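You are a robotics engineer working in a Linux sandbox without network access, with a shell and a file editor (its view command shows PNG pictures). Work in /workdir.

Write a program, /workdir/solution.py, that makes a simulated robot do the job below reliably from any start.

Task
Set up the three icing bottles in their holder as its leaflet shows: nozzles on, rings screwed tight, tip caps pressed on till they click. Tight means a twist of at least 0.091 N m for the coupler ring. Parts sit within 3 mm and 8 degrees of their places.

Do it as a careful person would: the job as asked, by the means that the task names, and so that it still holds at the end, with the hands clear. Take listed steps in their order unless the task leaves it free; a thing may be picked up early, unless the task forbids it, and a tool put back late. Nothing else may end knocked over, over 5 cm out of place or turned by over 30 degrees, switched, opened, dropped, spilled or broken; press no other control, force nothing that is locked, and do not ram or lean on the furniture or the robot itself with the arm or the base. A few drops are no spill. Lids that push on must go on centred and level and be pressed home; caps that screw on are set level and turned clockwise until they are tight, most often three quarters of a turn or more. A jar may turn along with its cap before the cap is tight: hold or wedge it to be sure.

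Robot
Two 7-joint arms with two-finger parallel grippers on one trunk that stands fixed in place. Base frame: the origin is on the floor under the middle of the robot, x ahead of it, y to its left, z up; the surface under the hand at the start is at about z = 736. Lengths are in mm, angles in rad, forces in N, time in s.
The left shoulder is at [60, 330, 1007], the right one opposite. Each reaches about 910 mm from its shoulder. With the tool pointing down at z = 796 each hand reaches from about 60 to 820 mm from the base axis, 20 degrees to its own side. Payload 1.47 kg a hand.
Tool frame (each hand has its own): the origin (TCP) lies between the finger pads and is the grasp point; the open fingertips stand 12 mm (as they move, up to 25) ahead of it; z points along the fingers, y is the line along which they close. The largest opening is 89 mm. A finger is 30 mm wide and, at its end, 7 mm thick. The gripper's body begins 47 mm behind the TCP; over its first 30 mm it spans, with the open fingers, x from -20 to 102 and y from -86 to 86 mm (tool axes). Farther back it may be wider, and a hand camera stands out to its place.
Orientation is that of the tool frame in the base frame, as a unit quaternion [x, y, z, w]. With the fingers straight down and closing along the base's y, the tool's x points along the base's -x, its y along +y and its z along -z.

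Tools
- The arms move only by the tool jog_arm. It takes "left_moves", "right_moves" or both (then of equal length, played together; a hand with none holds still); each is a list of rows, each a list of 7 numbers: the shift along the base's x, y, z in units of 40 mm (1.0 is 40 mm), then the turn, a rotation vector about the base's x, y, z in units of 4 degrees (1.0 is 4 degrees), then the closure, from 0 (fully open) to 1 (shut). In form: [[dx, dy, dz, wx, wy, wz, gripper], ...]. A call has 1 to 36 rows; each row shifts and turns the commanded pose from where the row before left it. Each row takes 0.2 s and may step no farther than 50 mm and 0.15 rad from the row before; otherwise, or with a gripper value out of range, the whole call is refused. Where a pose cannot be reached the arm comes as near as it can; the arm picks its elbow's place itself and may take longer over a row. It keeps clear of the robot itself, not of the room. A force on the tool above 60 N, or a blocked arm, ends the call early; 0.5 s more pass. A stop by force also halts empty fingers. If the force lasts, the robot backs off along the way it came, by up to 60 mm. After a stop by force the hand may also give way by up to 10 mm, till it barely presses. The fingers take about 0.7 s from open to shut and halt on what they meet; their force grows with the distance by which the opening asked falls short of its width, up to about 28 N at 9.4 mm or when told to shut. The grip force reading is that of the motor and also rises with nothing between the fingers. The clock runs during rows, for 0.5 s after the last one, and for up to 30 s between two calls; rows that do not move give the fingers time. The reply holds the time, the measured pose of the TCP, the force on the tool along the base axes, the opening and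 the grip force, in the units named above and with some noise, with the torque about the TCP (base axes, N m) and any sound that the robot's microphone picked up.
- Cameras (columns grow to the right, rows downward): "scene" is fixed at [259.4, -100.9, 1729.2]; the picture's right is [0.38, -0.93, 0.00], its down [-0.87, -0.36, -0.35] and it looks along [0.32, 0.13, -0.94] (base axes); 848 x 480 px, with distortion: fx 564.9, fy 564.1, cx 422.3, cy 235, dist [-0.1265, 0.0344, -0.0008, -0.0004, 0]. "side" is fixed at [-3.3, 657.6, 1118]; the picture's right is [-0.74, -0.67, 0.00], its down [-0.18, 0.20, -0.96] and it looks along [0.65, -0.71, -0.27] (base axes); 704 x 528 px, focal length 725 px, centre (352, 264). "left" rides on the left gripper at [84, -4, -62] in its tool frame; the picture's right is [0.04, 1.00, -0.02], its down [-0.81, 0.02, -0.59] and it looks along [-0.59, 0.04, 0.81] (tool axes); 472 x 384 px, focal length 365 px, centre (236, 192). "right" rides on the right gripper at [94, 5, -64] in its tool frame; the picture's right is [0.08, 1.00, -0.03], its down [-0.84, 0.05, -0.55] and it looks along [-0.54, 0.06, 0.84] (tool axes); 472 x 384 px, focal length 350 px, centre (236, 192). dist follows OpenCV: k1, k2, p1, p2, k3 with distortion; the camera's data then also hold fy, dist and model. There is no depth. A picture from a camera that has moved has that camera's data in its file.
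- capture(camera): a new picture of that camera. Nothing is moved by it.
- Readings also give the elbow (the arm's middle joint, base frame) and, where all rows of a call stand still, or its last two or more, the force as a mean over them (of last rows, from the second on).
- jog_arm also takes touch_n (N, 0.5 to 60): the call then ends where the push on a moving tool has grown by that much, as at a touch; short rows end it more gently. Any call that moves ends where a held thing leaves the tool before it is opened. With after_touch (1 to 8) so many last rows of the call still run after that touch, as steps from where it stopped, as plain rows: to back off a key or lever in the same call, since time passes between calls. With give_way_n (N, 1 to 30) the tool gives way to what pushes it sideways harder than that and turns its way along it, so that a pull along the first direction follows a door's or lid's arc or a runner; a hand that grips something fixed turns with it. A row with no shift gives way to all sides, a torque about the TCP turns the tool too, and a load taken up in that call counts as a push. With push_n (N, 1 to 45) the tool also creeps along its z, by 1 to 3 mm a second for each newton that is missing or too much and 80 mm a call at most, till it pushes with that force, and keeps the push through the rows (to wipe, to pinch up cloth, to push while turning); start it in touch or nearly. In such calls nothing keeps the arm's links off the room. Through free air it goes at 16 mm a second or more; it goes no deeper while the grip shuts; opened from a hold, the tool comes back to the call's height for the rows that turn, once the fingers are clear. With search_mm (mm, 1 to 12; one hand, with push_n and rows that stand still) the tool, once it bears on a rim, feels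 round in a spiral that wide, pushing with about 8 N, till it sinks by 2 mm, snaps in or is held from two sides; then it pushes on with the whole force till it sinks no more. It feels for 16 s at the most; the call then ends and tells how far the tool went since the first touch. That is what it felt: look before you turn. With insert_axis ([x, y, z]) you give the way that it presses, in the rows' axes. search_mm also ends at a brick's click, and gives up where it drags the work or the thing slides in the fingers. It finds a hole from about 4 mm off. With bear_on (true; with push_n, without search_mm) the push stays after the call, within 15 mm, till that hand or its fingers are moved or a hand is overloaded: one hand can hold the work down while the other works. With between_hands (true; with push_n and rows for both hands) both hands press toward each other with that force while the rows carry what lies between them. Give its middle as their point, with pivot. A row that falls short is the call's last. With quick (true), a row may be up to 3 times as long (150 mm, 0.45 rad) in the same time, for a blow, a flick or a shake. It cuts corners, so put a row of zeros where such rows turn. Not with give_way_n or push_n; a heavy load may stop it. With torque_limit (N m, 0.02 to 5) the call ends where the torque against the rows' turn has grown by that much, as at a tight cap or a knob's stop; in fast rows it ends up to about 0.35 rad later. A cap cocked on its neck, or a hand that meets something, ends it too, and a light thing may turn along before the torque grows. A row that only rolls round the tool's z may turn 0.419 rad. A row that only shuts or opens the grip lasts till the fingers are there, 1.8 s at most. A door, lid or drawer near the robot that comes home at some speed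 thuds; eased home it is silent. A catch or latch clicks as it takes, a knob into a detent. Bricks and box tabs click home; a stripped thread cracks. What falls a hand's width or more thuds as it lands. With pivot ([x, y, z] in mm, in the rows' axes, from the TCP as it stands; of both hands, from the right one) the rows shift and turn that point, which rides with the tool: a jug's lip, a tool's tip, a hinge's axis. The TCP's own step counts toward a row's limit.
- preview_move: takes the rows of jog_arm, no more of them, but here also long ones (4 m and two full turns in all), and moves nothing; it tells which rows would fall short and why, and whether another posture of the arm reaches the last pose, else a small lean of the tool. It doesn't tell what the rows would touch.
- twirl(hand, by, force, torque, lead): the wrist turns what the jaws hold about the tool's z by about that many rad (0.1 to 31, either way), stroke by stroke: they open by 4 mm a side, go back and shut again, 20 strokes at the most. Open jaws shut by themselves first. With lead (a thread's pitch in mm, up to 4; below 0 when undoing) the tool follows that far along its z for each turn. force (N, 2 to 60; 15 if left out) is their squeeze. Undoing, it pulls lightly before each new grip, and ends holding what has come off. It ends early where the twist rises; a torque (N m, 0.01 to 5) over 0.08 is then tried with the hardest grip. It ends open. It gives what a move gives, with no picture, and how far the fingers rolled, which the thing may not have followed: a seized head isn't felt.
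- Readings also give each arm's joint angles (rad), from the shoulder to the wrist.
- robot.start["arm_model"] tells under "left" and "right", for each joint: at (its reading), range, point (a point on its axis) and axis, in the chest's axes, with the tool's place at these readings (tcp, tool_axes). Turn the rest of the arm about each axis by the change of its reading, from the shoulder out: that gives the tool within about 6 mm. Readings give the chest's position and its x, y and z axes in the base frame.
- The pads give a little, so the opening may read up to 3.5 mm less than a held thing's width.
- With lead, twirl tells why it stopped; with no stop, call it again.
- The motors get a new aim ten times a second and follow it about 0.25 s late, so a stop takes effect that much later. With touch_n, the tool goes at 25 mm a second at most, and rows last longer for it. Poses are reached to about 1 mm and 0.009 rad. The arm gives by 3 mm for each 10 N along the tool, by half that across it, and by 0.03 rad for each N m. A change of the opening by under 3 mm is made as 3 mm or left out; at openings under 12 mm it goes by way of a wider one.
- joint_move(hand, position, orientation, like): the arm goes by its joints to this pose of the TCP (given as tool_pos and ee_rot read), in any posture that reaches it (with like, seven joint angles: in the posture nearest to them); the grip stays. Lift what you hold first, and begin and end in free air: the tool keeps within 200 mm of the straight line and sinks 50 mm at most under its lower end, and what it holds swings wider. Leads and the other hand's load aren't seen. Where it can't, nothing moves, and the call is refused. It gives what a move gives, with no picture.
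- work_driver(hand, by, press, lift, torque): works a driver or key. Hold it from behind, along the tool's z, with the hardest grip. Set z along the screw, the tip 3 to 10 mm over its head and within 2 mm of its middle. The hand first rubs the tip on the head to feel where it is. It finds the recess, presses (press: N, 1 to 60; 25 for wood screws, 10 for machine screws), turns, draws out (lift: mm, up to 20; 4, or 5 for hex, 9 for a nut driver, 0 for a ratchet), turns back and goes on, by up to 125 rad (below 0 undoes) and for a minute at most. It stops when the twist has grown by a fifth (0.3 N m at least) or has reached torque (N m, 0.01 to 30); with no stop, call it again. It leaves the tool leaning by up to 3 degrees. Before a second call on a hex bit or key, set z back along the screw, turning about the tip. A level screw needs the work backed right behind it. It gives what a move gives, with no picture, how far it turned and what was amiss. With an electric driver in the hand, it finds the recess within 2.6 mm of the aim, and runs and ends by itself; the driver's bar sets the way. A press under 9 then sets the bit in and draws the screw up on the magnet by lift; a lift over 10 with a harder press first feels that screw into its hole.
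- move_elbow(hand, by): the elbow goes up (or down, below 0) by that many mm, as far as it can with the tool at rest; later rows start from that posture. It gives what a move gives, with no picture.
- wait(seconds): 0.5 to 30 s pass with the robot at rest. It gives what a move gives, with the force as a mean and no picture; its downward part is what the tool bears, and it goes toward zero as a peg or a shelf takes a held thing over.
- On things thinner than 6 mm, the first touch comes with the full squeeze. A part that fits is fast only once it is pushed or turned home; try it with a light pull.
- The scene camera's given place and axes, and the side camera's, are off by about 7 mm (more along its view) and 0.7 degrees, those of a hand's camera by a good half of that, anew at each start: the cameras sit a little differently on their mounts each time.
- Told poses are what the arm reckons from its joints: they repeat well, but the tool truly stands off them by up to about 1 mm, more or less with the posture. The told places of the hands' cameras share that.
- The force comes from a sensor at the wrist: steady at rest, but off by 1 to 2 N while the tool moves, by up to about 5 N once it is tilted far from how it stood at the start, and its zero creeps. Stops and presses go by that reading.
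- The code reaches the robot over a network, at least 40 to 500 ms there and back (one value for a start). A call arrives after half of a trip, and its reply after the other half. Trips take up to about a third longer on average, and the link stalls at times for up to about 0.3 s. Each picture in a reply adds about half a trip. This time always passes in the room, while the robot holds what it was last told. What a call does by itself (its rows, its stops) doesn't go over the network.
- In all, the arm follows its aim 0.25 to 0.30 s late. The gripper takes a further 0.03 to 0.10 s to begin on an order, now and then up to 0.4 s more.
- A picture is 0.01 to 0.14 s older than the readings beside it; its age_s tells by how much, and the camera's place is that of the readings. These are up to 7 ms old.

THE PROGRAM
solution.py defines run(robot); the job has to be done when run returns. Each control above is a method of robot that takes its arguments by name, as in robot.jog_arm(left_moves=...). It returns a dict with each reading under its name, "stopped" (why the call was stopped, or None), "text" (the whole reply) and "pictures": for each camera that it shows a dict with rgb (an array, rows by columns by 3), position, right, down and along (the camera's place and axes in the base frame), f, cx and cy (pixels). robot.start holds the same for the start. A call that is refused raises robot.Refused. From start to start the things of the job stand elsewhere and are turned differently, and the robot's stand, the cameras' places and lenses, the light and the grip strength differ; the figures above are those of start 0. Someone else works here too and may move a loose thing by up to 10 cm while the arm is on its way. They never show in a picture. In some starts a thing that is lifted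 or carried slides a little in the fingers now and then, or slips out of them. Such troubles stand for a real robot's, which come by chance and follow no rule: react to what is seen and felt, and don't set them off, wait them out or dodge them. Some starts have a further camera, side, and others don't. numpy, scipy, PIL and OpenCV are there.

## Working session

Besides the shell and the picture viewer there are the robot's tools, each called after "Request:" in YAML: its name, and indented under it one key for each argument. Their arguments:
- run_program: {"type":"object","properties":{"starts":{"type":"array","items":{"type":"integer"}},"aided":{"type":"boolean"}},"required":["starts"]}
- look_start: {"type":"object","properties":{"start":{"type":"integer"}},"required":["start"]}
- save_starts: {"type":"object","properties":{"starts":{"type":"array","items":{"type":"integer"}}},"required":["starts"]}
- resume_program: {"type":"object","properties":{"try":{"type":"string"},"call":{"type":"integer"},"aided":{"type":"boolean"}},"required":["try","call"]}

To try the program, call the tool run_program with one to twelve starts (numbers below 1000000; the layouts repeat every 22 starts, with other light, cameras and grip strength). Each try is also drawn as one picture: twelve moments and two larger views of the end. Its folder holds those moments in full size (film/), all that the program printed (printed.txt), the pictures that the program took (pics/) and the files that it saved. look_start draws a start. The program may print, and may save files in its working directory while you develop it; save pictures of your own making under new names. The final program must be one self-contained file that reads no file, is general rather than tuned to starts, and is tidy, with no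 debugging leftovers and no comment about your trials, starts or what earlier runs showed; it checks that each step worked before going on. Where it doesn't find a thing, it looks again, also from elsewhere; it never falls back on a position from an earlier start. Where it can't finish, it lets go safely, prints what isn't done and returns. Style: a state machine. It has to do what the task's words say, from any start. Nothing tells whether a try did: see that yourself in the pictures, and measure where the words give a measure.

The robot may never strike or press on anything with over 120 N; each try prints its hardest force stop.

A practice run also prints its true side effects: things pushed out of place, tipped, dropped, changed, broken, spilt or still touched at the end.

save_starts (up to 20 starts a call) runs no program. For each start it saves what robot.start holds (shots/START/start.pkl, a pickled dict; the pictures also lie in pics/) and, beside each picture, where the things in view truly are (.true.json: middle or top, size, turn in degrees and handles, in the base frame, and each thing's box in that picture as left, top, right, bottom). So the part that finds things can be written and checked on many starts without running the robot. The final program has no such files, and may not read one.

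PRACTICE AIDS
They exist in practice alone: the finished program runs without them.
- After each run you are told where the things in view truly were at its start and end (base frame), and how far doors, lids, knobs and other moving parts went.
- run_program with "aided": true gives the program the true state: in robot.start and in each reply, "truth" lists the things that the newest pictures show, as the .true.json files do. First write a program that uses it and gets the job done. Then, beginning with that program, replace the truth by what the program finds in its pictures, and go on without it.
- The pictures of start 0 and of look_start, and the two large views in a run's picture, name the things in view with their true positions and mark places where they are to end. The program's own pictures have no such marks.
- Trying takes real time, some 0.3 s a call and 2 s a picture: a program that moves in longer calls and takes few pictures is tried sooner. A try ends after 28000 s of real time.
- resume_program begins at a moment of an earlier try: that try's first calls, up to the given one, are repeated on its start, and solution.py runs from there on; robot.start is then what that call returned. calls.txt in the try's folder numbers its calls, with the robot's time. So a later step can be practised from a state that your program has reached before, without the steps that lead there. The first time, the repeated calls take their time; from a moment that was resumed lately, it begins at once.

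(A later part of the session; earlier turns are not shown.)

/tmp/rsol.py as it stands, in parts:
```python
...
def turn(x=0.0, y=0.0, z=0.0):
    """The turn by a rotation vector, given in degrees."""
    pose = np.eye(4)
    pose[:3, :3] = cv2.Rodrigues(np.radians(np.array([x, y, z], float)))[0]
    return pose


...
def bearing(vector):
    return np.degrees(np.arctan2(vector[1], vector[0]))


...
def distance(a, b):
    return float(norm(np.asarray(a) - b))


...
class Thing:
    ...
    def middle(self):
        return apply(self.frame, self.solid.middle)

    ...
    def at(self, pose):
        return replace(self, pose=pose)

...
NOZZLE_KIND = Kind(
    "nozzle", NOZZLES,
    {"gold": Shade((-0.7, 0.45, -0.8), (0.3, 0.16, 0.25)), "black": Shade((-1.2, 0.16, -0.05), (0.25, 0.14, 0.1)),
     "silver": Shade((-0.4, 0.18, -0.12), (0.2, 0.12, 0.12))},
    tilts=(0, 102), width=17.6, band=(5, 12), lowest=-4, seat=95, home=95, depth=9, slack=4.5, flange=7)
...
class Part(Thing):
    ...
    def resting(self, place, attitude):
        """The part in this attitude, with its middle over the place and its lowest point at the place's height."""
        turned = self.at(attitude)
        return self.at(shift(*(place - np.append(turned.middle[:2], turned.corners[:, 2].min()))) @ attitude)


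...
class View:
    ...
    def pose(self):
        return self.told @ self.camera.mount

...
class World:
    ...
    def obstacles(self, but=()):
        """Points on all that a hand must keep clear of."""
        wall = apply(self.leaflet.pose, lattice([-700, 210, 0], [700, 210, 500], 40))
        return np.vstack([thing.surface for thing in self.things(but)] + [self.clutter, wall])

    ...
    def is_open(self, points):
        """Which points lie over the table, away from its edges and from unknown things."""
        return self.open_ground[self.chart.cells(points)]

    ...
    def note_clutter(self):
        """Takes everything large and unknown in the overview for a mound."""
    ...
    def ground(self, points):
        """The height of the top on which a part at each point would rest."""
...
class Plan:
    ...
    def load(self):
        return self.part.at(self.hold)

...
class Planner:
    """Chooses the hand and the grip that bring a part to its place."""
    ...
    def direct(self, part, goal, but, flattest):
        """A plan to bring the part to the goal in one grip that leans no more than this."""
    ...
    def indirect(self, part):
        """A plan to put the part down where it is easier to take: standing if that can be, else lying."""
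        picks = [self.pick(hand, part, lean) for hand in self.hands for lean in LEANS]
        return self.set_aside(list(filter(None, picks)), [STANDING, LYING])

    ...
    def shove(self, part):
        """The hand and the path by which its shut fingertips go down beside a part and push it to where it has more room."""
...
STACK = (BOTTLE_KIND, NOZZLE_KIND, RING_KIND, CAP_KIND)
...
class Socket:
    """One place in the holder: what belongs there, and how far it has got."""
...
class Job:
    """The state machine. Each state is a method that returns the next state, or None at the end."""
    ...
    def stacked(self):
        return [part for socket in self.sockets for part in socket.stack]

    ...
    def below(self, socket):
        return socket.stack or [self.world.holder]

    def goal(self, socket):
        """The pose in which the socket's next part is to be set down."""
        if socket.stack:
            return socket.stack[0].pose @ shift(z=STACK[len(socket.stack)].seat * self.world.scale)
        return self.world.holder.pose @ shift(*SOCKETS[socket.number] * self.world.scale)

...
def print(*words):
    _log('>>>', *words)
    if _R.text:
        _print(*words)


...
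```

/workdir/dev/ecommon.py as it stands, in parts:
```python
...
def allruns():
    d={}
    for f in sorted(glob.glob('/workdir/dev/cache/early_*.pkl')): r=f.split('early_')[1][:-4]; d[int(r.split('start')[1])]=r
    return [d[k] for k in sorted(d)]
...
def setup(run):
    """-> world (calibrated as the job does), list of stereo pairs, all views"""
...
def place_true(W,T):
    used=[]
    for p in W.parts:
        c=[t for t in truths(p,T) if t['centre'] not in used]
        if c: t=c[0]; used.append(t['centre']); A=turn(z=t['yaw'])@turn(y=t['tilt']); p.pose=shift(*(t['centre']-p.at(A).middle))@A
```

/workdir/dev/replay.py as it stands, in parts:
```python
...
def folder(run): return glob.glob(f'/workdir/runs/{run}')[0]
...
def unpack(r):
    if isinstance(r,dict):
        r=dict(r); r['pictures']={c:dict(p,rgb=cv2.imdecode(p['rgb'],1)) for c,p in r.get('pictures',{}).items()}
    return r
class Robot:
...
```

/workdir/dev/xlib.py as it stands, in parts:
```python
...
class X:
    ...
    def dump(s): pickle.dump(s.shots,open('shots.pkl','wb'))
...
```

```bash
cd /workdir/dev; cat src/45_world.py src/55_hand.py; cat ecommon.py state.py stress.py
```

```text
class World:
    """What is known of the table and of the things on it. A part whose place is unknown has no pose."""
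    SURE = 0.5

    def __init__(self, holder, leaflet):
        self.holder, self.leaflet = holder, leaflet
        self.boards, self.parts = [], []
        self.chart = self.clutter = self.open_ground = None

    @property
    def table(self):
        return self.holder.foot[2]

    @property
    def scale(self):
        return self.holder.size[0]

    def located(self, but=()):
        return [part for part in self.parts if part.pose is not None and part not in but]

    def things(self, but=()):
        return [thing for thing in [self.holder, self.leaflet] + self.boards if thing not in but] + self.located(but)

    def blockers(self, but):
        return [thing.swollen(1.5) for thing in self.things(but + self.boards)]

    def obstacles(self, but=()):
        """Points on all that a hand must keep clear of."""
        wall = apply(self.leaflet.pose, lattice([-700, 210, 0], [700, 210, 500], 40))
        return np.vstack([thing.surface for thing in self.things(but)] + [self.clutter, wall])

    def free_places(self, shoulder, but):
        """A few places on the bare table that are far from everything, some nearer to the shoulder and some farther."""
        chart = self.chart
        places = chart.points[chart.depth(chart.top) > 110][::7]
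        rooms = cKDTree(self.obstacles(but)[:, :2]).query(places[:, :2])[0]
        scores = np.where(rooms > 50, np.minimum(rooms, 110), -99) - 0.05 * abs(places[:, 1] - 0.5 * shoulder[1])
        reaches = norm((places - shoulder)[:, :2], axis=1)
        return [places[k] for reach in (430, 580) for k in peaks(places, scores - 0.3 * abs(reaches - reach), 70, 3, 0)]

    def is_open(self, points):
        """Which points lie over the table, away from its edges and from unknown things."""
        return self.open_ground[self.chart.cells(points)]

    def take_in(self, chart):
        self.chart = chart
        self.boards = chart.find_boards([self.holder, self.leaflet] + chart.view.screens)
        self.note_clutter()

    def note_clutter(self):
        """Takes everything large and unknown in the overview for a mound."""
        chart = self.chart
        known = chart.grown(chart.behind(self.things() + chart.view.screens), 8)
        unknown = chart.opened(chart.top & ~chart.opened(chart.bare, 8) & ~known, 28)
        heights = np.minimum(25 + 1.5 * chart.depth(unknown), 120)
        self.clutter = (chart.points + np.outer(heights, UP))[chart.grown(unknown, 12)][::5]
        before_wall = apply(inv(self.leaflet.pose), chart.points)[:, 1] < 150
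        self.open_ground = (chart.depth(chart.top) > 40) & before_wall & ~chart.grown(unknown, 24)

    def move_holder(self, holder, stacked):
        """Notes a new pose of the holder; the parts in it go along."""
        for part in stacked:
            part.pose = holder.pose @ inv(self.holder.pose) @ part.pose
        self.holder.pose = holder.pose

    def ground(self, points):
        """The height of the top on which a part at each point would rest."""
        heights = np.full(len(points), self.table)
        for thing in self.boards + [self.holder]:
            over = (abs(apply(inv(thing.frame), points)) < thing.solid.corners.max(0))[:, :2].all(1)
            heights[over] = thing.corners[:, 2].max()
        local = apply(inv(self.holder.frame), points)[:, None, :2]
        heights[(abs(local - SOCKETS[:, :2]) < 18).all(2).any(1)] = self.table + SOCKETS[0, 2] * self.scale
        return heights

    def settled(self, part, views):
        """The part, shifted along the line of sight onto the top on which it nearly rests."""
        gaps = part.corners[:, 2].min() - np.append(self.ground(part.middle[None]), [self.table, self.table + BOARD_HEIGHT])
        gap, sight = gaps[np.argmin(abs(gaps) + [0, 3, 3])], sum(unit(part.middle - view.eye) for view in views)
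        return part.at(shift(*-gap * sight / sight[2]) @ part.pose) if abs(gap) < 5.5 else part

    def likely_places(self, part, views, centre, radius):
        """Free places at which the pictures show something of the part's colour and size."""
        places = lattice(centre - [radius, radius, 0], centre + [radius, radius, 0], 5)
        places[:, 2] = self.ground(places)
        taken = np.vstack([apply(self.holder.frame, DOTS)] + [other.middle for other in self.located(but=[part])])
        places = places[norm(places[:, None, :2] - taken[:, :2], axis=2).min(1) > 16]
        points = places + UP * 0.6 * part.solid.middle[2]
        scores = np.where(self.is_open(places), 1, 0.1)
        for view in views:
            share = view.share(part.kind.shades[part.colour])
            likeness = share * np.sqrt(view.roundness + 0.02) if part.kind.square else (share + 0.2) * view.roundness
            shown = view.shows(points, view.screens + self.blockers([part]), margin=8)
            scores *= (sample(likeness, view.project(points)) * shown) ** (1 / len(views))
        return places[peaks(places, scores, part.solid.radius, 6, max(0.002, 0.15 * scores.max()))]

    def examine(self, part, views, place, tilts):
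        """The part in the pose near this place that best matches the pictures, with its support."""
        reach = 0.45 * part.solid.radius + 8
        shifts = lattice([-reach, -reach, 0], [reach, reach, 0], 2 if part.kind.square else 1.4)
        around = lathe([(part.solid.radius, 0)], 12) + place
        heights = {self.table, self.table + BOARD_HEIGHT, place[2], *self.ground(around)}
        shifts = np.vstack([shifts + UP * (height - place[2]) for height in heights])
        others = self.blockers([part])
        results = []
        for tilt in tilts:
            guesses = []
            for yaw in range(0, 360 if tilt % 180 else 90 if part.kind.square else 1, 10):
                guess = part.resting(place, turn(z=yaw) @ turn(y=tilt))
                scores = scan(guess, views, shifts)
                guesses += [(scores[k], guess.at(shift(*shifts[k]) @ guess.pose)) for k in peaks(shifts, scores, 3, 2, 0.2)]
            score, level = best_fit(guesses, views, freedom((3, 3, 3), (1, 1, 6)), 3, blockers=others)
            if score < 0.25:
                continue
            results.append((0, level))
            if tilt == 90:
                results.append((0, fit(level.turned(UP * 180), views, freedom((3, 3, 3), (1, 1, 6)), blockers=others)))
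            if score < 0.8:
                leaning = [(0, level.turned(lean)) for lean in lathe([(14, 0)], 4)]
                results.append((0.07, best_fit(leaning, views, freedom((4, 4, 4), (12, 12, 12)), 4, (5, 4, 3, 2, 1.5), others)[1]))
        if not results:
            return 0, None
        ranked = sorted(((evidence(thing, views, others) - odds, thing) for odds, thing in results), key=lambda pair: -pair[0])
        merit, best = ranked[0]
        rival = max((other for other, thing in ranked if angle_between(thing.axis, best.axis) > 45), default=0)
        return support(best, views, others), replace(best, doubtful=best.tilt > 5 or rival > merit - 0.12)

    def colour_misfits(self, part, views, others):
        """For each colour of the part's kind, how badly it agrees with the pictures."""
        points = apply(part.frame, part.solid.skins[0])
        tints = []
        for view in views:
            shown = points[view.shows(points, view.screens + others + [part])]
            if len(shown):
                tints.append(np.median(view.tints(0.85 * shown + 0.15 * shown.mean(0)), axis=0))
        return {colour: shade.misfit(np.mean(tints, axis=0)) if tints else np.inf for colour, shade in part.kind.shades.items()}

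    def search(self, part, views, places, thorough):
        """Looks for the part at these places, and notes its pose if it is there.

        A thorough search also tries odd tilts, and rules out the colours of parts that are known to be elsewhere.
        """
        elsewhere = {other.colour for other in self.located(but=[part]) if thorough and other.kind is part.kind}
        colours, best = set(part.kind.shades) - elsewhere, self.SURE
        for place in places:
            score, found = self.examine(part, views, place, part.kind.tilts + ODD_TILTS * thorough)
            if score > best and all(view.shows(found.corners, view.screens).mean() > 0.8 for view in views):
                others = self.located(but=[part])
                misfits = self.colour_misfits(found, views, others)
                free = all(distance(found.middle, other.middle) > 0.45 * other.kind.width + 6 for other in others)
                if free and misfits[part.colour] <= min([14] + [misfits[colour] for colour in colours]):
                    best, part.pose, part.doubtful = score, self.settled(found, views).pose, found.doubtful or score < 0.58
            if best > 0.7:
                break
        return best > self.SURE


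WIDEST = 89.0
STILL = np.zeros(6)


class Setback(Exception):
    """A step did not work."""


class NoView(Setback):
    """A place can't be looked at."""


class Hand:
    """One arm with its gripper and camera."""

    def __init__(self, robot, side):
        self.robot, self.side, self.reading = robot, side, robot.start
        chest = shift(*robot.start["chest position"])
        chest[:3, :3] = Rotation.from_matrix(np.array(robot.start["chest axes"]).T).as_matrix()
        self.chain = Chain(robot.start["arm_model"][side], chest)
        self.rest = shift(*self.chain.shoulder) @ shift(220, np.copysign(70, self.chain.shoulder[1])) @ pointing(0)
        self.camera = Camera()
        self.closure, self.heard = 0.0, ""
        self.aim, self.mishaps = self.rest, []  # the pose last travelled to, and those after which something went wrong
        picture = robot.start["pictures"].get(side) or robot.capture(camera=side)["pictures"][side]
        self.lens = inv(self.tool) @ View(self.camera, picture).told
        self.partner = self.body().at(self.rest).surface * [1, -1, 1]  # points on the other hand, at its rest

    @property
    def tool(self):
        pose = shift(*self.reading[self.side + "_tool_pos"])
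        pose[:3, :3] = Rotation.from_quat(self.reading[self.side + "_ee_rot"]).as_matrix()
        return pose

    @property
    def joints(self):
        return np.array(self.reading[self.side + "_joint angles"])

    @property
    def opening(self):
        return self.reading[self.side + "_opening"]

    @property
    def push(self):
        """How hard the tool pushes down."""
        return self.reading[self.side + "_contact_force"][2]

    @property
    def twist(self):
        """How hard the tool twists clockwise."""
        return self.reading[self.side + "_moment"][2]

    def call(self, control, **arguments):
        """Runs one of the robot's controls. Gives the reason if it was stopped."""
        try:
            self.reading = control(**arguments)
        except self.robot.Refused as refusal:
            raise Setback(f"a move was refused ({refusal})") from refusal
        self.heard += "".join(line for line in self.reading["text"].splitlines() if line.startswith("heard"))
        return self.reading["stopped"]

    def jog(self, steps, **stops):
        """Shifts and turns the tool by these steps, in mm and degrees. Gives the reason if it was stopped."""
        rows = [[*map(float, np.divide(step, [40, 40, 40, 4, 4, 4])), self.closure] for step in steps]
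        for first in range(0, len(rows), 36):
            stop = self.call(self.robot.jog_arm, **{self.side + "_moves": rows[first:first + 36]}, **stops)
            if stop:
                return stop
        return None

    def steps(self, goals, length):
        """The steps that lead straight from goal to goal."""
        steps = []
        for start, goal in zip([self.tool] + goals, goals):
            change = difference(start, goal)
            count = int(max(norm(change[:3]) / length, norm(change[3:]) / 7)) + 1
            steps += [change / count] * count
        return steps

    def move(self, goal):
        """Goes straight through free air."""
        self.arrive(goal, self.jog(self.steps([goal], 30) + [STILL]))

    def arrive(self, goal, stop):
        """Makes sure that a move through free air has ended at its goal."""
        if stop or not near(self.tool, goal, 12, 6):
            raise Setback(stop or f"the {self.side} hand fell short of its goal")

    def feel(self, goal, force, direction=-UP):
        """Lines up with the goal, and goes there in this direction until something is touched. Tells whether it was."""
        lined_up = shift(*direction * (direction @ (self.tool - goal)[:3, 3])) @ goal
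        stop = self.jog(self.steps([lined_up, goal], 4) + [STILL], touch_n=force)
        if not stop and not near(self.tool, goal, 5, 4):
            raise Setback(f"the {self.side} hand fell short of its goal")
        return bool(stop)

    def bear_down(self, force, aside):
        """Pushes straight down with this force while it aims this much farther aside. Gives the reason if it was stopped."""
        return self.jog([np.append(aside, [0, 0, 0]) * share for share in 0.3 * 0.7 ** np.arange(9)],
                        push_n=float(force), insert_axis=[0, 0, -1])

    def rise(self, by):
        return self.jog(self.steps([shift(z=by) @ self.tool], 20))

    def swing(self, joints, halvings=2):
        """Goes by the joints to this posture. If that is refused, it goes in halves, or at last leads the tool that way."""
        *way, goal = self.chain.forward(np.linspace(self.joints, joints, int(abs(joints - self.joints).max() / 0.08) + 2))[0][1:]
        try:
            stop = self.call(self.robot.joint_move, hand=self.side, position=goal[:3, 3].tolist(), like=joints.tolist(),
                             orientation=Rotation.from_matrix(goal[:3, :3]).as_quat().tolist())
        except Setback:
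            if halvings:
                self.swing((self.joints + joints) / 2, halvings - 1)
                return self.swing(joints, halvings - 1)
            stop = self.jog(self.steps(way + [goal], 40))
        return self.arrive(goal, stop)

    def swing_to(self, goal):
        self.swing(self.chain.solve(goal[None])[0][0])

    def grip(self, opening):
        closure = float(np.clip(1 - opening / WIDEST, 0, 1))
        if closure != self.closure:
            self.closure = closure
            self.jog([STILL])

    def look(self):
        return View(self.camera, self.robot.capture(camera=self.side)["pictures"][self.side], self.tool, self.opening)

    def boxes(self, opening):
        """The low and high corners of boxes around the half of the hand with y > 0. The first two are the finger."""
        y, z = opening / 2, fingertip(opening)
        camera = apply(self.lens, [0, 0, -26]) * [1, 0, 1]
        return np.array([[[-15, y, z - 38], [15, y + 7.2, z]], [[-9, y, z - 38], [9, y + 11.5, z - 12]],
                         [[-16, y - 2, z - 52], [16, y + 26, z - 38]], [[-16, y, -95], [16, y + 42, z - 52]],
                         [[-26, -55, -90], [26, 55, -48]], [[-38, -55, -160], [38, 55, -90]],
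                         [[-60, -35, -125], [-30, 35, -83]], [camera - [18, 24, 18], camera + [18, 24, 18]],
                         [[30, -14, -130], [90, 14, -88]], [[-50, -50, -300], [50, 50, -160]]])

    def body(self):
        """The hand as a rough shape, where it stands."""
        corners = np.vstack([cuboid(low * [1, 0, 1] - high * [0, 1, 0], high) for low, high in self.boxes(self.opening)])
        return Thing(Solid([corners], spacing=15), self.tool)


from common import *; import sol; from sol import *
def early(run):
    S=pickle.load(open(f'/workdir/dev/cache/early_{run}.pkl','rb')); cams={c:Camera() for c in('scene','left','right')}; V=[]
    for s in S:
        v=View(cams[s['c']],dict(s['pic'],rgb=cv2.imdecode(s['pic']['rgb'],1)),s['tool'],s['op']); v.n,v.c,v.truth,v.last=s['n'],s['c'],s['truth'],s['last']; V.append(v)
    return V
def allruns():
    d={}
    for f in sorted(glob.glob('/workdir/dev/cache/early_*.pkl')): r=f.split('early_')[1][:-4]; d[int(r.split('start')[1])]=r
    return [d[k] for k in sorted(d)]
def true_holder(V):
    t=[t for v in V for t in v.truth if t['name']=='bottle holder'][0]; s=t['size'][0]/(np.ptp(HOLDER.corners[:,0])+1)
    H=[Thing(HOLDER,shift(*t['centre'])@shift(z=-HOLDER.middle[2]*s)@turn(z=t['yaw']+a),np.full(3,s)) for a in(0,90,180,270)]
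    views=[v for v in V if v.c=='right'][:3]
    return max((track(h,views,ON_FOOT,reach=8)[0],k,h) for k,h in enumerate(H))[2]
NAME={'star':'gold','writing':'silver','leaf':'black','coupler':'white'}
def truths(part,T): return [t for t in T if t['name'].endswith(part.kind.name) and NAME.get(t['name'].split()[0],t['name'].split()[0])==part.colour]
def setup(run):
    """-> world (calibrated as the job does), list of stereo pairs, all views"""
    import os
    V=early(run); f=f'/workdir/dev/cache/calib_{run}.pkl'; sc=[v for v in V if v.c=='scene'][0]; chart=TableMap(sc,USUAL_TABLE); cams={v.c:v.camera for v in V}
    if not os.path.exists(f):
        H=true_holder(V); hs=[]
        for c in('right','left'):
            views=[v for v in V if v.c==c][:3]; hs.append(fit_camera(H,views)); bare=chart.points[chart.depth(chart.bare)>30]
            cams[c].table=np.median(np.vstack([tint(v.colours(bare[v.shows(bare,v.screens)])) for v in views]),axis=0)
        h=replace(hs[1],pose=moved(hs[1].pose,difference(hs[1].pose,hs[0].pose)/2,hs[1].foot),size=(hs[0].size+hs[1].size)/2)
        fit(h,[sc],freedom(mount=(8,0.7)),(14,12,9,6,4,3,2)); chart=TableMap(sc,h.foot[2])
        pickle.dump((h.pose,h.size,chart.find_leaflet()[1].pose,{c:(k.mount,k.table) for c,k in cams.items()}),open(f,'wb'))
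    hp,hs,lp,C=pickle.load(open(f,'rb'))
    for c,k in cams.items(): k.mount,k.table=C[c]
    W=World(Thing(HOLDER,hp,hs),Thing(LEAFLET,lp)); W.take_in(TableMap(sc,W.table))
    W.parts=[Part(k.solids[c],None,hs,k,c) for k in(BOTTLE_KIND,CAP_KIND,RING_KIND,NOZZLE_KIND) for c in (sorted(k.solids)*3)[:3]]
    k=[i for i,v in enumerate(V) if v.c=='scene']; k=k[1] if len(k)>1 else 7
    R=[v for v in V[k+1:] if v.c!='scene']
    return W,[p for p in zip(R[::2],R[1::2]) if p[0].c==p[1].c and p[1].opening>80 and all(v.eye[2]-W.table>250 for v in p)],V
def place_true(W,T):
    used=[]
    for p in W.parts:
        c=[t for t in truths(p,T) if t['centre'] not in used]
        if c: t=c[0]; used.append(t['centre']); A=turn(z=t['yaw'])@turn(y=t['tilt']); p.pose=shift(*(t['centre']-p.at(A).middle))@A
"""state(run, n): the job's world and hands at a call, as objects of the current source (cached)."""
from replay import *; from common import *
import sol,os
def state(run,n):
    f=f'/workdir/dev/cache/state_{run}_{n}.pkl'
    if not os.path.exists(f):
        m=replay(run,n,own=True,quiet=True); sys.modules['sol']=sol; J=m._JOB; W=J.world; ix=lambda p:W.parts.index(p)
        v=W.chart.view
        d=dict(holder=(W.holder.pose,W.holder.size),leaflet=W.leaflet.pose,boards=[(b.pose,b.size) for b in W.boards],clutter=W.clutter,og=W.open_ground,
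          chart={k:x for k,x in W.chart.__dict__.items() if k!='view'},view={k:x for k,x in v.__dict__.items() if k in('tool','opening','focal','centre','told','image')},cam=(v.camera.mount,v.camera.table),
          parts=[(p.kind.name,p.colour,p.pose,p.size) for p in W.parts],sockets=[(s.number,[ix(p) for p in s.stack],int(s.stage),{k.name:c for k,c in s.colours.items()}) for s in J.sockets],
          socket=J.socket and J.socket.number,hands=[(h.reading,h.closure,h.mishaps,h.camera.mount,h.camera.table) for h in J.hands],hand=J.hands.index(J.hand),
          plan=J.plan and (J.hands.index(J.plan.hand),ix(J.plan.part),J.plan.lean,J.plan.hold,J.plan.stopover))
        pickle.dump(d,open(f,'wb'))
    d=pickle.load(open(f,'rb')); r=Robot.__new__(Robot); r.start=unpack(pickle.load(open(folder(run)+'/replies.pkl','rb'))[2]); J=sol.Job(r)
    W=J.world=sol.World(sol.Thing(sol.HOLDER,*d['holder']),sol.Thing(sol.LEAFLET,d['leaflet'])); K={k.name:k for k in sol.STACK}
    W.boards=[sol.Thing(sol.BOARD,*b) for b in d['boards']]; W.clutter,W.open_ground=d['clutter'],d['og']
    W.chart=sol.TableMap.__new__(sol.TableMap); W.chart.__dict__.update(d['chart']); v=W.chart.view=sol.View.__new__(sol.View); v.__dict__.update(d['view']); v.camera=sol.Camera(*d['cam']); v.screens=[]
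    W.parts=[sol.Part(K[k].solids[c],p,s,K[k],c) for k,c,p,s in d['parts']]
    J.sockets=[sol.Socket(k,{K[a]:b for a,b in col.items()},[W.parts[i] for i in st],sol.Stage(sg)) for k,st,sg,col in d['sockets']]
    J.socket=None if d['socket'] is None else J.sockets[d['socket']]
    for h,(h.reading,h.closure,h.mishaps,h.camera.mount,h.camera.table) in zip(J.hands,d['hands']): pass
    J.hand=J.hands[d['hand']]; J.planner=sol.Planner(J.hands,W)
    if d['plan']: h,p,*rest=d['plan']; J.plan=sol.Plan(0,J.hands[h],W.parts[p],*rest)
    return J
def viewer(J,run):
    R=[r for r in records(run) if not isinstance(r[2],str)]
    def view(n):
        c=R[n][1]['camera']
        if c=='scene': return sol.View(J.world.chart.view.camera,unpack(R[n][2])['pictures'][c])
        h=J.hands[c=='right']; k=n
        while 'time_s' not in R[k][2] or c+'_tool_pos' not in R[k][2]: k-=1
        h.reading=R[k][2]; v=sol.View(h.camera,unpack(R[n][2])['pictures'][c],h.tool,h.opening); v.truth=R[n][2].get('truth'); return v
    view.shots=[(n,r[1]['camera']) for n,r in enumerate(R) if r[0]=='capture']
    return view


# ======================= stress test: drops parts on purpose =======================
_plain_take, _plain_run = Job.take, run
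_DROPS = {}


def take(self):
    following = _plain_take(self)
    if not _DROPS:
        _DROPS['rng'] = rng = np.random.default_rng(int(abs(self.world.holder.foot).sum() * 1000))
        P = self.world.parts
        _DROPS['parts'] = [P[rng.integers(3) + 3 * k] for k in range(4) if k or rng.random() < 0.5]
    rng, hand = _DROPS['rng'], self.hand
    if self.plan.part in _DROPS['parts']:
        _DROPS['parts'].remove(self.plan.part)
        step = np.array([*rng.uniform(-12, 12, 2), rng.uniform(0, 70), *rng.uniform(-12, 12, 2), 0])
        hand.jog([step / 3] * 3)
        hand.grip(hand.opening + 9)
        if self.plan.part.kind is BOTTLE_KIND:
            hand.rise(30)
        hand.grip(0)
        raise Setback(f"dropped the {self.plan.part} on purpose from {45 + step[2]:.0f}")
    return following


Job.take = take
```

```bash
cd /workdir/dev; cat lg.sh af.sh debug.py | head -120; grep -n -E "^(==|take|put_|check|search|study|nudge|recover)|PLAN|plan" ../runs/020_start31/log.txt | sed -n 1,5p
```

```text
#!/bin/bash
# lg.sh RUN [before] [after] [max]: lines around setbacks
grep -m ${4:-4} -B ${2:-5} -A ${3:-5} '>>> [a-z]' /workdir/runs/$1/log.txt | sed -E 's/ +/ /g; s/\[ /[/g' | cut -c1-170
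#!/bin/bash
# af.sh RUN pattern lines: log after first match, without tracks of checks
grep -m1 -A${3:-30} "$2" /workdir/runs/$1/log.txt | grep -vE "RECOVER|stereo| cpu |SEARCH" | sed -E 's/ +/ /g; s/\[ /[/g; s/^\[[0-9]+ //' | cut -c1-130


# ======================= development only =======================
import pickle as _pickle, time as _time, traceback as _traceback, functools as _functools
np.set_printoptions(precision=1, suppress=True, linewidth=200)
_NAME = {'star': 'gold', 'writing': 'silver', 'leaf': 'black', 'coupler': 'white'}


class _Recorder:
    def __init__(self, robot, save=True):
        self.robot, self.Refused, self.start = robot, robot.Refused, robot.start
        self.file = open('replies.pkl', 'wb') if save else None
        self.text = open('log.txt', 'w') if save else None
        self.count, self.now, self.truth, self.last = 0, 0.0, [], robot.start
        self.note('start', {}, robot.start)

    def note(self, name, arguments, reply):
        if isinstance(reply, dict):
            self.now = reply.get('time_s', self.now)
            if 'time_s' in reply:
                self.last = reply
            if reply.get('pictures') and 'truth' in reply:
                self.truth = reply['truth']
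            if self.file:
                reply = dict(reply)
                reply['pictures'] = {c: dict(p, rgb=cv2.imencode('.png', p['rgb'], [cv2.IMWRITE_PNG_COMPRESSION, 1])[1]) for c, p in reply.get('pictures', {}).items()}
        if self.file:
            _pickle.dump((name, arguments, reply), self.file)
            self.file.flush()

    def __getattr__(self, name):
        def call(**arguments):
            try:
                reply = getattr(self.robot, name)(**arguments)
            except self.Refused as refusal:
                self.note(name, arguments, str(refusal))
                raise
            self.count += 1
            self.note(name, arguments, reply)
            extra = [l for l in reply['text'].splitlines() if name != 'capture' and not l.startswith(('time_s', 'left', 'right', 'chest'))]
            extra = [l[:150] for l in extra if 'as much as was asked' not in l and 'stops so far' not in l and 'by the amount asked' not in l]
            if extra:
                _log('  !', name, *extra)
            return reply
        return call


_R, CALLS = None, []


def _log(*words):
    _print(f'[{_R.now:.0f} #{_R.count}]', *words, flush=True, file=_R.text)


_print = print


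def print(*words):
    _log('>>>', *words)
    if _R.text:
        _print(*words)


def _error(thing):
    if thing is None or not _R.truth:
        return ''
    if isinstance(thing, Part):
        c = [t for t in _R.truth if t['name'].endswith(thing.kind.name) and _NAME.get(t['name'].split()[0], t['name'].split()[0]) == thing.colour]
    elif thing.solid is not HOLDER:
        thing = replace(thing, solid=BOTTLE)
        c = [t for t in _R.truth if t['name'].endswith('icing bottle')]
    else:
        c = [t for t in _R.truth if t['name'] == 'bottle holder']
    if not c:
        return 'no truth'
    t = min(c, key=lambda t: distance(t['centre'], thing.middle))
    return f"err {thing.middle - t['centre']} tilt {angle_between(thing.axis, UP):.0f}/{t['tilt']}"


def _trim():
    for call in CALLS[-40:-6]:
        for x in call[2]:
            for v in x if isinstance(x, list) else [x]:
                if isinstance(v, View) and call[0] < _R.count - 4:
                    for key in ('edges', 'slopes', 'contrast', 'background', 'roundness'):
                        v.__dict__.pop(key, None)


def _hook():
    g = globals()

    def state(name):
        old = getattr(Job, name)

        @_functools.wraps(old)
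        def new(self):
            t = _time.process_time()
            g['_JOB'] = self
            if name not in ('choose',):
                p = self.plan
                _log(name.upper(), *([p.part, p.hand.side, f'lean {p.lean} cost {p.cost:.0f} socket {self.socket.number}', 'stopover' * (p.stopover is not None)] if name == 'take' else []))
            try:
                return old(self)
            finally:
                if _time.process_time() - t > 6:
                    _log(f'  {name} cpu {_time.process_time() - t:.0f}')
                if name == 'calibrate':
                    _log('  holder', _error(self.world.holder), self.world.scale.round(3))
        setattr(Job, name, new)
    for name in STATES:
        state(name)

    def wrapped(owner, name, say):
        old = getattr(owner, name) if owner else g[name]
```

```bash
cd /workdir/dev; ./af.sh 020_start31 "dropped the gold" 95
```

```text
#237] >>> take: dropped the gold nozzle on purpose from 54
#246] found gold nozzle 0.69 err [0.4 0.1 -0.6] tilt 102/102 doubtful
#246] STUDY
#257] found gold nozzle 0.65 err [0.1 0. -0.6] tilt 102/102 doubtful
#257] TAKE gold nozzle right lean 95 cost 48 socket 0 stopover
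#262] track gold nozzle 0.72 by [-0.5 -0.4 0.1 -0. 0. -0.1] err [-0.3 -0.4 -0.5] tilt 102/102
#264] track gold nozzle 0.76 by [-0.1 0.1 -0.1 0. -0. -0.2] err [-0.3 -0.3 -0.6] tilt 102/102
#268] PUT_ASIDE
#269] load 0.92 by [0.4 0.1 0.1 0. 0.4 0. ] err [0.3 0.4 -0.6] tilt 101/102 open 18.0
#274] touch 4 left [0.2 -0.2 -50.9] F [-0.3 0.7 1.6]
#285] found gold nozzle 0.70 err [-1. -0.3 -0.5] tilt 102/102 doubtful
#285] STUDY
#296] found gold nozzle 0.69 err [-0.4 -0.3 -0.5] tilt 102/102 doubtful
#296] TAKE gold nozzle right lean 95 cost 64 socket 0 stopover
#300] track gold nozzle 0.73 by [-0.5 -0.2 0. -0. -0. 0.1] err [-1. -0.5 -0.5] tilt 102/102
#302] track gold nozzle 0.75 by [-0.1 -0.1 -0.1 0. -0. 0.2] err [-1.1 -0.5 -0.5] tilt 102/102
#306] PUT_ASIDE
#307] load 0.88 by [0.3 -0.1 0.1 0. 0.2 -0. ] err [-0. -0.3 -0.4] tilt 102/102 open 18.0
#312] touch 4 left [-0.1 -0.3 -50.6] F [0. 0. 1.1]
#323] found gold nozzle 0.86 err [0.4 -0. -0.6] tilt 0/0 
#323] TAKE gold nozzle right lean 35 cost 22 socket 0 
#327] track gold nozzle 0.99 by [-0.3 -0. 0. 0. -0. 0. ] err [0. -0.1 -0.6] tilt 0/0
#329] track gold nozzle 0.74 by [0.2 0.1 -0. -0. 0. 0. ] err [0.2 0. -0.6] tilt 0/0
#333] PUT_ON
#335] ! joint_move heard: thud stopped (right hand): the held thing left the tool; the commanded pose is now the measured one
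#335] >>> put_on: stopped (right hand): the held thing left the tool; the commanded pose is now the measured one
#336] ! jog_arm heard: thud, thud
#492] >>> search: the gold nozzle was not found
#492] TAKE white ring right lean 24 cost 17 socket 1 
#498] track white ring 0.94 by [-0. -0.3 0. 0. 0. 0.1] err [0.1 -0.2 -1.6] tilt 0/0
#500] track white ring 0.93 by [-0.2 0.1 0. 0. -0. -0.1] err [-0.1 -0.1 -1.6] tilt 0/0
#504] PUT_ON
#508] load 0.71 by [-0.3 0.1 -0.8 0.1 -0.1 0. ] err [0.3 0.5 -0.9] tilt 0/0 open 31.9
#508] track base 0.94 by [0.4 0.3 -0. 0. 0. 0.2] err [-0.6 0.7 -1.3] tilt 0/0
#510] load 0.79 by [-0.1 -0.2 0.8 0. 0.1 0. ] err [-0.1 0.9 -0.8] tilt 0/0 open 31.9
#510] track base 0.73 by [0.6 0.5 -0.1 0. 0. 0.4] err [-0. 1.2 -1.3] tilt 0/0
#511] touch 4 left [-0. 0.2 -11. ] F [-0.6 -0.3 0.7]
#514] CHECK
#515] track white ring 0.89 by [-0.6 -0.4 0. 0.2 0.2 0. ] err [-0.6 0.7 -0.4] tilt 0/0
#515] SCREW
#523] track base 0.85 by [0.4 -1.6 0.1 0. 0. -0.6] err [0.4 -0.4 -1.2] tilt 0/0
#526] turn -160 lim 0.08 stop False z 862.2 M [0.08, -0.02, 0.02] F [-0.8, -0.2, 2.4] open 31.9
#530] turn -160 lim 0.08 stop False z 859.8 M [-0.02, 0.25, 0.02] F [-3.3, -1.9, 3.2] open 32.5
#534] turn -160 lim 0.08 stop False z 857.2 M [0.06, 0.19, -0.01] F [-2.0, -1.8, 1.5] open 32.9
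#538] turn -160 lim 0.08 stop True z 858.3 M [0.01, -0.02, -0.01] F [-0.3, 0.3, 0.2] open 31.9
#541] turn -40 lim 0.18 stop True z 858.3 M [0.07, -0.01, 0.02] F [-0.2, -0.2, -0.3] open 31.9
#543] CHECK
#544] track white ring 0.64 by [-1.1 1.9 0.3 -0.1 0.1 0. ] err [-0.7 0.5 -1. ] tilt 0/0
#544] TAKE white ring right lean 12 cost 8 socket 2 
#549] track white ring 0.94 by [-0.6 -0.1 0.1 0. -0. -0.1] err [-0.4 -0.1 -1.6] tilt 0/0
#551] track white ring 0.88 by [0. -0.1 -0. -0. -0. 0.1] err [-0.4 -0.2 -1.6] tilt 0/0
#558] >>> take: dropped the white ring on purpose from 73
#567] found white ring 0.72 err [-0.4 0.1 -1.4] tilt 90/90 doubtful
#567] STUDY
#578] found white ring 0.51 err [-0.3 0. -1.4] tilt 90/90 doubtful
#578] TAKE white ring right lean 78 cost 35 socket 2 stopover
#583] track white ring 0.73 by [-1. -0. 0.1 -0. 0. 0.3] err [-1.3 0.1 -1.3] tilt 90/90
#585] track white ring 0.70 by [-0.4 0.1 0.1 0. -0. -0.2] err [-1.7 0.1 -1.2] tilt 90/90
```

```bash
cd /workdir/dev; cat rows.py; python3 rows.py 020_start31 331 337; grep -l "left the tool" ../runs/*/log.txt; grep -h -B3 "! .*left the tool" ../runs/01[0-9]*/log.txt | cut -c1-150
```

```text
"""rows.py RUN first last: the calls of a try, with pose and force."""
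from replay import *; from common import *
R=[r for r in records(sys.argv[1]) if not isinstance(r[2],str)]
np.set_printoptions(precision=1)
for lo,hi in zip(sys.argv[2::2],sys.argv[3::2]):
  for k in range(int(lo),int(hi)+1):
    n,a,r=R[k]
    if n=='capture': continue
    s=a.get('hand') or ('left' if 'left_moves' in a else 'right'); mv=np.array(a.get(s+'_moves',[[0]*7]))
    print(k,n[:5],mv.sum(0)[:6]*[40,40,40,4,4,4],r[s+'_tool_pos'],'F',r[s+'_contact_force'],'M',r[s+'_moment'],'o',r[s+'_opening'],'e',r[s+'_joint angles'][3],(r['stopped'] or '')[28:60],'heard' in r['text'] or '')
331 jog_a [0. 0. 0. 0. 0. 0.] [463.6, -16.3, 769.0] F [0.1, -0.4, 1.0] M [0.0, 0.07, 0.02] o 18.0 e 2.531  
333 jog_a [ 0.  0. 45.  0.  0.  0.] [462.8, -16.2, 814.2] F [-0.1, -0.1, 0.6] M [-0.02, 0.03, -0.02] o 18.0 e 2.56  
334 jog_a [-102.6  -79.9   82.3    0.     0.     0. ] [360.4, -96.4, 896.1] F [0.3, -0.2, 0.6] M [-0.02, 0.09, 0.02] o 18.0 e 2.916  
335 joint [0 0 0 0 0 0] [453.4, 27.3, 962.3] F [3.5, 0.6, 2.5] M [-0.12, 0.39, 0.1] o 0.0 e 2.429 ld thing left the tool; the comm True
336 jog_a [0. 0. 0. 0. 0. 0.] [450.4, 25.0, 960.4] F [0.2, -0.1, 1.1] M [-0.05, 0.11, 0.01] o 0.0 e 2.433  True
337 jog_a [0. 0. 0. 0. 0. 0.] [450.4, 25.0, 960.3] F [0.2, -0.1, 1.0] M [-0.04, 0.1, 0.01] o 30.7 e 2.433  
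../runs/010_start21/log.txt
../runs/016_start11/log.txt
../runs/016_start5/log.txt
../runs/017_start12/log.txt
../runs/017_start16/log.txt
../runs/020_start25/log.txt
../runs/020_start31/log.txt
[370 #178]   track green bottle 0.50 by [ 0.1 -0.   0.5  0.  -0.   0.4] err [-0.9  0.3  0.2] tilt 0/0
[377 #180]   track green bottle 0.48 by [-0.2 -0.  -0.6 -0.  -0.  -0.4] err [-1.   0.3 -0.4] tilt 0/0
[379 #181]   touch 5 left [-0.4  0.2 -2.8] F [0.1 0.1 0.5]
[383 #184]   ! jog_arm stopped in row 3 (left hand): the held thing left the tool; the commanded pose is now the measured one
--
[239 #139]   track pink bottle 0.83 by [ 0.2  0.1 -0.   0.   0.   0.1] err [ 0.1 -0.   0.6] tilt 90/90
[244 #143] PUT_ASIDE
[244 #144]   load 0.87 by [-0.1 -0.1 -0.4 -0.1 -0.5 -0. ] err [-0.4 -0.8  0.8] tilt 91/90 open 38.0
[252 #148]   ! jog_arm heard: thud stopped in row 4 (left hand): the held thing left the tool; the commanded pose is now the measured one
--
[630 #385] TAKE gold nozzle left lean -100 cost 4 socket 0 stopover
[641 #390]   track gold nozzle 0.86 by [ 0.1  0.3 -0.   0.   0.  -0.1] err [0.1 0.2 0.6] tilt 102/102
[645 #392]   track gold nozzle 0.86 by [ 0.1 -0.1 -0.1  0.   0.  -0.1] err [0.3 0.1 0.6] tilt 102/102
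[650 #396]   ! jog_arm stopped in row 3 (left hand): the held thing left the tool; the commanded pose is now the measured one
--
[740 #422]   track blue cap 0.98 by [-0.1 -0.6 -0.   0.  -0.   0. ] err [-0.8 -0.2 -0.8] tilt 0/0
[744 #424]   track blue cap 0.97 by [-0.1 -0.2 -0.   0.   0.  -0. ] err [-0.9 -0.4 -0.8] tilt 0/0
[750 #428] PUT_ON
[751 #429]   ! jog_arm stopped in row 4 (right hand): the held thing left the tool; the commanded pose is now the measured one
--
[243 #116]   track green bottle 0.96 by [-0.1  0.   0.  -0.   0.   0.3] err [-0.3 -0.1 -1.3] tilt 0/0
[249 #118]   track green bottle 0.89 by [-0.1 -0.3 -0.   0.   0.   0. ] err [-0.4 -0.3 -1.3] tilt 0/0
[256 #122] PUT_ON
[257 #123]   ! jog_arm stopped in row 1 (left hand): the held thing left the tool; the commanded pose is now the measured one
--
[195 #111] TAKE blue bottle left lean 0 cost 1 socket 1 
[199 #114]   track blue bottle 0.91 by [ 0.   0.3 -0.   0.   0.   0.4] err [ 0.4 -0.3 -0.4] tilt 0/0
[205 #116]   track blue bottle 0.93 by [ 0.4  0.4 -0.1  0.   0.  -0.1] err [ 0.7  0.1 -0.5] tilt 0/0
[211 #120]   ! jog_arm stopped in row 3 (left hand): the held thing left the tool; the commanded pose is now the measured one
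```

```bash
cd /workdir/dev; cat ed.py build.py; cat src/50_chain.py; ls cache | grep -c early; ls cache | grep state | head -30
```

```text
import glob
def sub(prefix,*pairs):
    p=glob.glob(f'/workdir/dev/src/{prefix}*.py')[0] if prefix[0].isdigit() else prefix
    s=open(p).read()
    for a,b in zip(pairs[::2],pairs[1::2]):
        assert s.count(a)==1,(s.count(a),a)
        s=s.replace(a,b)
    open(p,'w').write(s)
import glob,sys
src=''.join(open(f).read() for f in sorted(glob.glob('/workdir/dev/src/*.py'))).rstrip()+'\n'
open('/workdir/dev/sol.py','w').write(src)
if len(sys.argv)>1:
    open('/workdir/solution.py','w').write(src+''.join(open(f'/workdir/dev/{x}.py').read() for x in sys.argv[1:] if x!='final'))
# ---------------------------------------------------------------------------------------------
# The arms
# ---------------------------------------------------------------------------------------------

class Chain:
    """The joints of one arm. Works on many postures at once."""

    def __init__(self, model, chest):
        self.rest = np.array(model["at"])
        self.low, self.high = np.array(model["range"]).T
        self.axes = unit(model["axis"]) @ chest[:3, :3].T
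        self.points = apply(chest, model["point"])
        self.shoulder = self.points[0]
        tool = shift(*model["tcp"])
        tool[:3, :3] = Rotation.from_matrix(np.array(model["tool_axes"]).T).as_matrix()
        self.tool = chest @ tool
        self.cross = np.array([np.cross(np.eye(3), axis) for axis in self.axes])

    def forward(self, joints):
        """The tool poses, and the axis of each joint with a point on it."""
        angles = (joints - self.rest)[:, :, None, None]
        links = np.tile(np.eye(4), (len(joints), 7, 1, 1))
        links[..., :3, :3] += np.sin(angles) * self.cross + (1 - np.cos(angles)) * (self.cross @ self.cross)
        links[..., :3, 3] = self.points - (links[..., :3, :3] @ self.points[..., None])[..., 0]
        for k in range(1, 7):
            links[:, k] = links[:, k - 1] @ links[:, k]
        axes = (links[..., :3, :3] @ self.axes[..., None])[..., 0]
        points = (links[..., :3, :3] @ self.points[..., None])[..., 0] + links[..., :3, 3]
        return links[:, 6] @ self.tool, axes, points

    def follow(self, joints, goals, rounds=3, elbow_fixed=False):
        """The nearby postures that reach the goals, and by how many mm they still miss them."""
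        lever = 200.0
        for left in range(rounds, -1, -1):
            tools, axes, points = self.forward(joints)
            spin = Rotation.from_matrix(goals[:, :3, :3] @ tools[:, :3, :3].transpose(0, 2, 1)).as_rotvec()
            error = np.hstack([goals[:, :3, 3] - tools[:, :3, 3], spin * lever])
            miss = norm(error, axis=1)
            if not left:
                return joints, miss
            jacobian = np.dstack([np.cross(axes, tools[:, None, :3, 3] - points), axes * lever])
            if elbow_fixed:
                jacobian[:, 2] = 0
            normal = jacobian.transpose(0, 2, 1) @ jacobian + np.eye(6) * (20 + 0.05 * miss ** 2)[:, None, None]
            step = (jacobian @ np.linalg.solve(normal, error[..., None]))[..., 0]
            joints = joints + step / np.maximum(1, np.abs(step).max(1, keepdims=True) / 0.4)

    def solve(self, goals, wrist=1.2):
        """The postures with the elbow up that reach the goals, and by how many mm they miss them."""
        joints = np.tile([0, 0.5, 0, 1.8, 0, wrist, 0], (len(goals), 1))
        wrists = goals[:, :3, 3] - 200 * goals[:, :3, 2] - self.shoulder
        joints[:, 0] = np.radians(bearing(wrists.T)) * self.axes[0, 2]
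        tools, axes, _ = self.forward(joints)
        rest = tools[:, :3, :3].transpose(0, 2, 1) @ goals[:, :3, :3]
        roll = np.arctan2(rest[:, 1, 0] - rest[:, 0, 1], rest[:, 0, 0] + rest[:, 1, 1])
        joints[:, 6] = roll * (axes[:, 6] * tools[:, :3, 2]).sum(1)
        joints, miss = self.follow(joints, goals, 16, elbow_fixed=True)
        joints[:, ::2] = wrap(joints[:, ::2], 2 * np.pi)
        flipped, wound = abs(joints[:, 4]) > np.pi / 2, abs(joints[:, 6]) > self.high[6] - 0.15
        if wound.any():  # an elbow that stands a little aside gives the last joint room
            joints[wound, 2] = -0.6 * np.sign(joints[wound, 6])
            joints[wound], miss[wound] = self.follow(joints[wound], goals[wound], 8, elbow_fixed=True)
        if wrist > 0 and flipped.any():
            joints[flipped], miss[flipped] = self.solve(goals[flipped], -wrist)
        return joints, miss

    def strain(self, joints, miss):
        """How awkward the postures are. Near a limit or a stretched elbow it is infinite."""
        spare = np.minimum(joints - self.low, self.high - joints).min(1)
        elbow, wrist = joints[:, 3], abs(joints[:, 5])
        cost = 2 * joints[:, 6] ** 2 + 2 * joints[:, 4] ** 2 + 160 * np.maximum(1.05 - elbow, 0) ** 2 + 20 * np.maximum(0.3 - wrist, 0)
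        return np.where((miss < 1) & (spare > 0.08) & (elbow > 0.65) & (abs(joints[:, 2]) < 1), cost, np.inf)


32
state_015_start11_321.pkl
state_015_start18_168.pkl
state_016_start11_308.pkl
state_016_start11_349.pkl
state_016_start11_385.pkl
state_016_start11_398.pkl
state_017_start14_56.pkl
state_020_start22_471.pkl
state_020_start28_441.pkl
```

```bash
cd /workdir/dev; cat > jcommon.py <<'EOF'
"""job(run, kind): a Job with true part places, all parts of earlier kinds stacked."""
from ecommon import *; from replay import Robot, unpack, folder
import os
def start_of(run):
    f=f'/workdir/dev/cache/start_{run}.pkl'
    if not os.path.exists(f): pickle.dump(pickle.load(open(folder(run)+'/replies.pkl','rb'))[2],open(f,'wb'))
    return unpack(pickle.load(open(f,'rb')))
def job(run):
    W,_,V=setup(run); T={}
    for v in V[::-1]:
        for t in v.truth:
            if not any(distance(t['centre'],u['centre'])<8 and t['name']==u['name'] for u in T.values()): T[len(T)]=t
    place_true(W,list(T.values())); W.note_clutter(); r=Robot.__new__(Robot); r.start=start_of(run); J=Job(r); J.world=W; J.planner=Planner(J.hands,W)
    J.first=[p.pose for p in W.parts]; return J
def stage(J,kind):
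    W=J.world
    for p,q in zip(W.parts,J.first): p.pose=q
    J.sockets=[Socket(k,{K:[p for p in W.parts if p.kind is K][k].colour for K in STACK}) for k in range(3)]
    for K in STACK[:STACK.index(kind)]:
        for s,p in zip(J.sockets,[p for p in W.parts if p.kind is K]): p.pose=J.goal(s); s.stack.append(p)
EOF
cat > t28.py <<'EOF'
"""planner coverage: t28.py kind seed count"""
from jcommon import *; import time
K={k.name:k for k in STACK}[sys.argv[1]]; runs=allruns()
for seed in map(int,sys.argv[3:]) if sys.argv[2]=='only' else range(int(sys.argv[2]),int(sys.argv[3])):
  rng=np.random.default_rng(seed); run=runs[seed%len(runs)]; J=job(run); W=J.world; P=J.planner
  for rep in range(3):
    stage(J,K); k=rng.integers(3); p=[p for p in W.parts if p.kind is K][k]; s=J.sockets[k]
    if p.pose is None: continue
    tilt=rng.choice(K.tilts[1:]+((180,) if K is NOZZLE_KIND and rep==2 else ()))
    while 1:
        u=rng.random()**2; c=p.middle*(1-u)+u*W.holder.foot+rng.normal(0,60,3); c[2]=W.ground(c[None])[0]
        q=p.resting(c,turn(z=rng.uniform(0,360))@turn(y=tilt))
        if W.is_open(c[None])[0] and c[2]<W.table+20 and (W.ground(q.corners)<=c[2]).all() and cKDTree(W.obstacles([p]+W.boards)).query(q.surface)[0].min()>2: break
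    p.pose=q.pose; t=time.time(); room=cKDTree(W.obstacles([p]+W.boards)[:,:2]).query(c[:2])[0]
    out=f'{seed}.{rep} {c[:2].round()} room {room:.0f} tilt {tilt} yaw {bearing(p.axis):.0f}:'
    for it in range(6):
        plan=P.direct(p,J.goal(s),J.below(s),55)
        if plan: out+=f' DIRECT{plan.lean}'; break
        plan=P.indirect(p)
        if plan:
            g=p.at(plan.stopover); tl=min(K.tilts+(180,),key=lambda x:abs(x-g.tilt)); out+=f' {plan.lean}>{g.tilt:.0f}'
            p.pose=p.resting(np.append(g.middle[:2],W.table),turn(z=bearing(g.axis) if g.tilt%180>1 else bearing(g.pose[:3,0]))@turn(y=tl)).pose; continue
        try: h,path=P.shove(p)
        except Setback: out+=' STUCK'; break
        c=p.middle+0.85*(path[-1]-path[1])[:3,3]; c[2]=W.ground(c[None])[0]; A=p.pose.copy(); A[:3,3]=0; p.pose=p.resting(c,A).pose; out+=f' nudge{c[:2].round()}'
    else: out+=' LOOP'
    print(out,f'{time.time()-t:.0f}s',flush=True)
EOF
export OMP_NUM_THREADS=1 OPENBLAS_NUM_THREADS=1; (python3 t28.py nozzle 0 10 > /tmp/a.txt 2>&1 &  python3 t28.py ring 10 20 > /tmp/b.txt 2>&1; wait); cat /tmp/a.txt /tmp/b.txt
```

```text
Traceback (most recent call last):
  File "/workdir/dev/t28.py", line 3, in <module>
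    K={k.name:k for k in STACK}[sys.argv[1]]; runs=allruns()
                                ^^^
NameError: name 'sys' is not defined. Did you forget to import 'sys'?
Traceback (most recent call last):
  File "/workdir/dev/t28.py", line 3, in <module>
    K={k.name:k for k in STACK}[sys.argv[1]]; runs=allruns()
                                ^^^
NameError: name 'sys' is not defined. Did you forget to import 'sys'?
```

```bash
cd /workdir/dev; sed -i 's/^import os$/import os, sys/' jcommon.py; export OMP_NUM_THREADS=1 OPENBLAS_NUM_THREADS=1; (python3 t28.py nozzle 0 10 > /tmp/a.txt 2>&1 &  python3 t28.py ring 10 20 > /tmp/b.txt 2>&1; wait); cat /tmp/a.txt /tmp/b.txt
```

```text
Still running in the background as job /tmp/bash_jobs.1000/cc8e43ef2856 (pid 8433).
```

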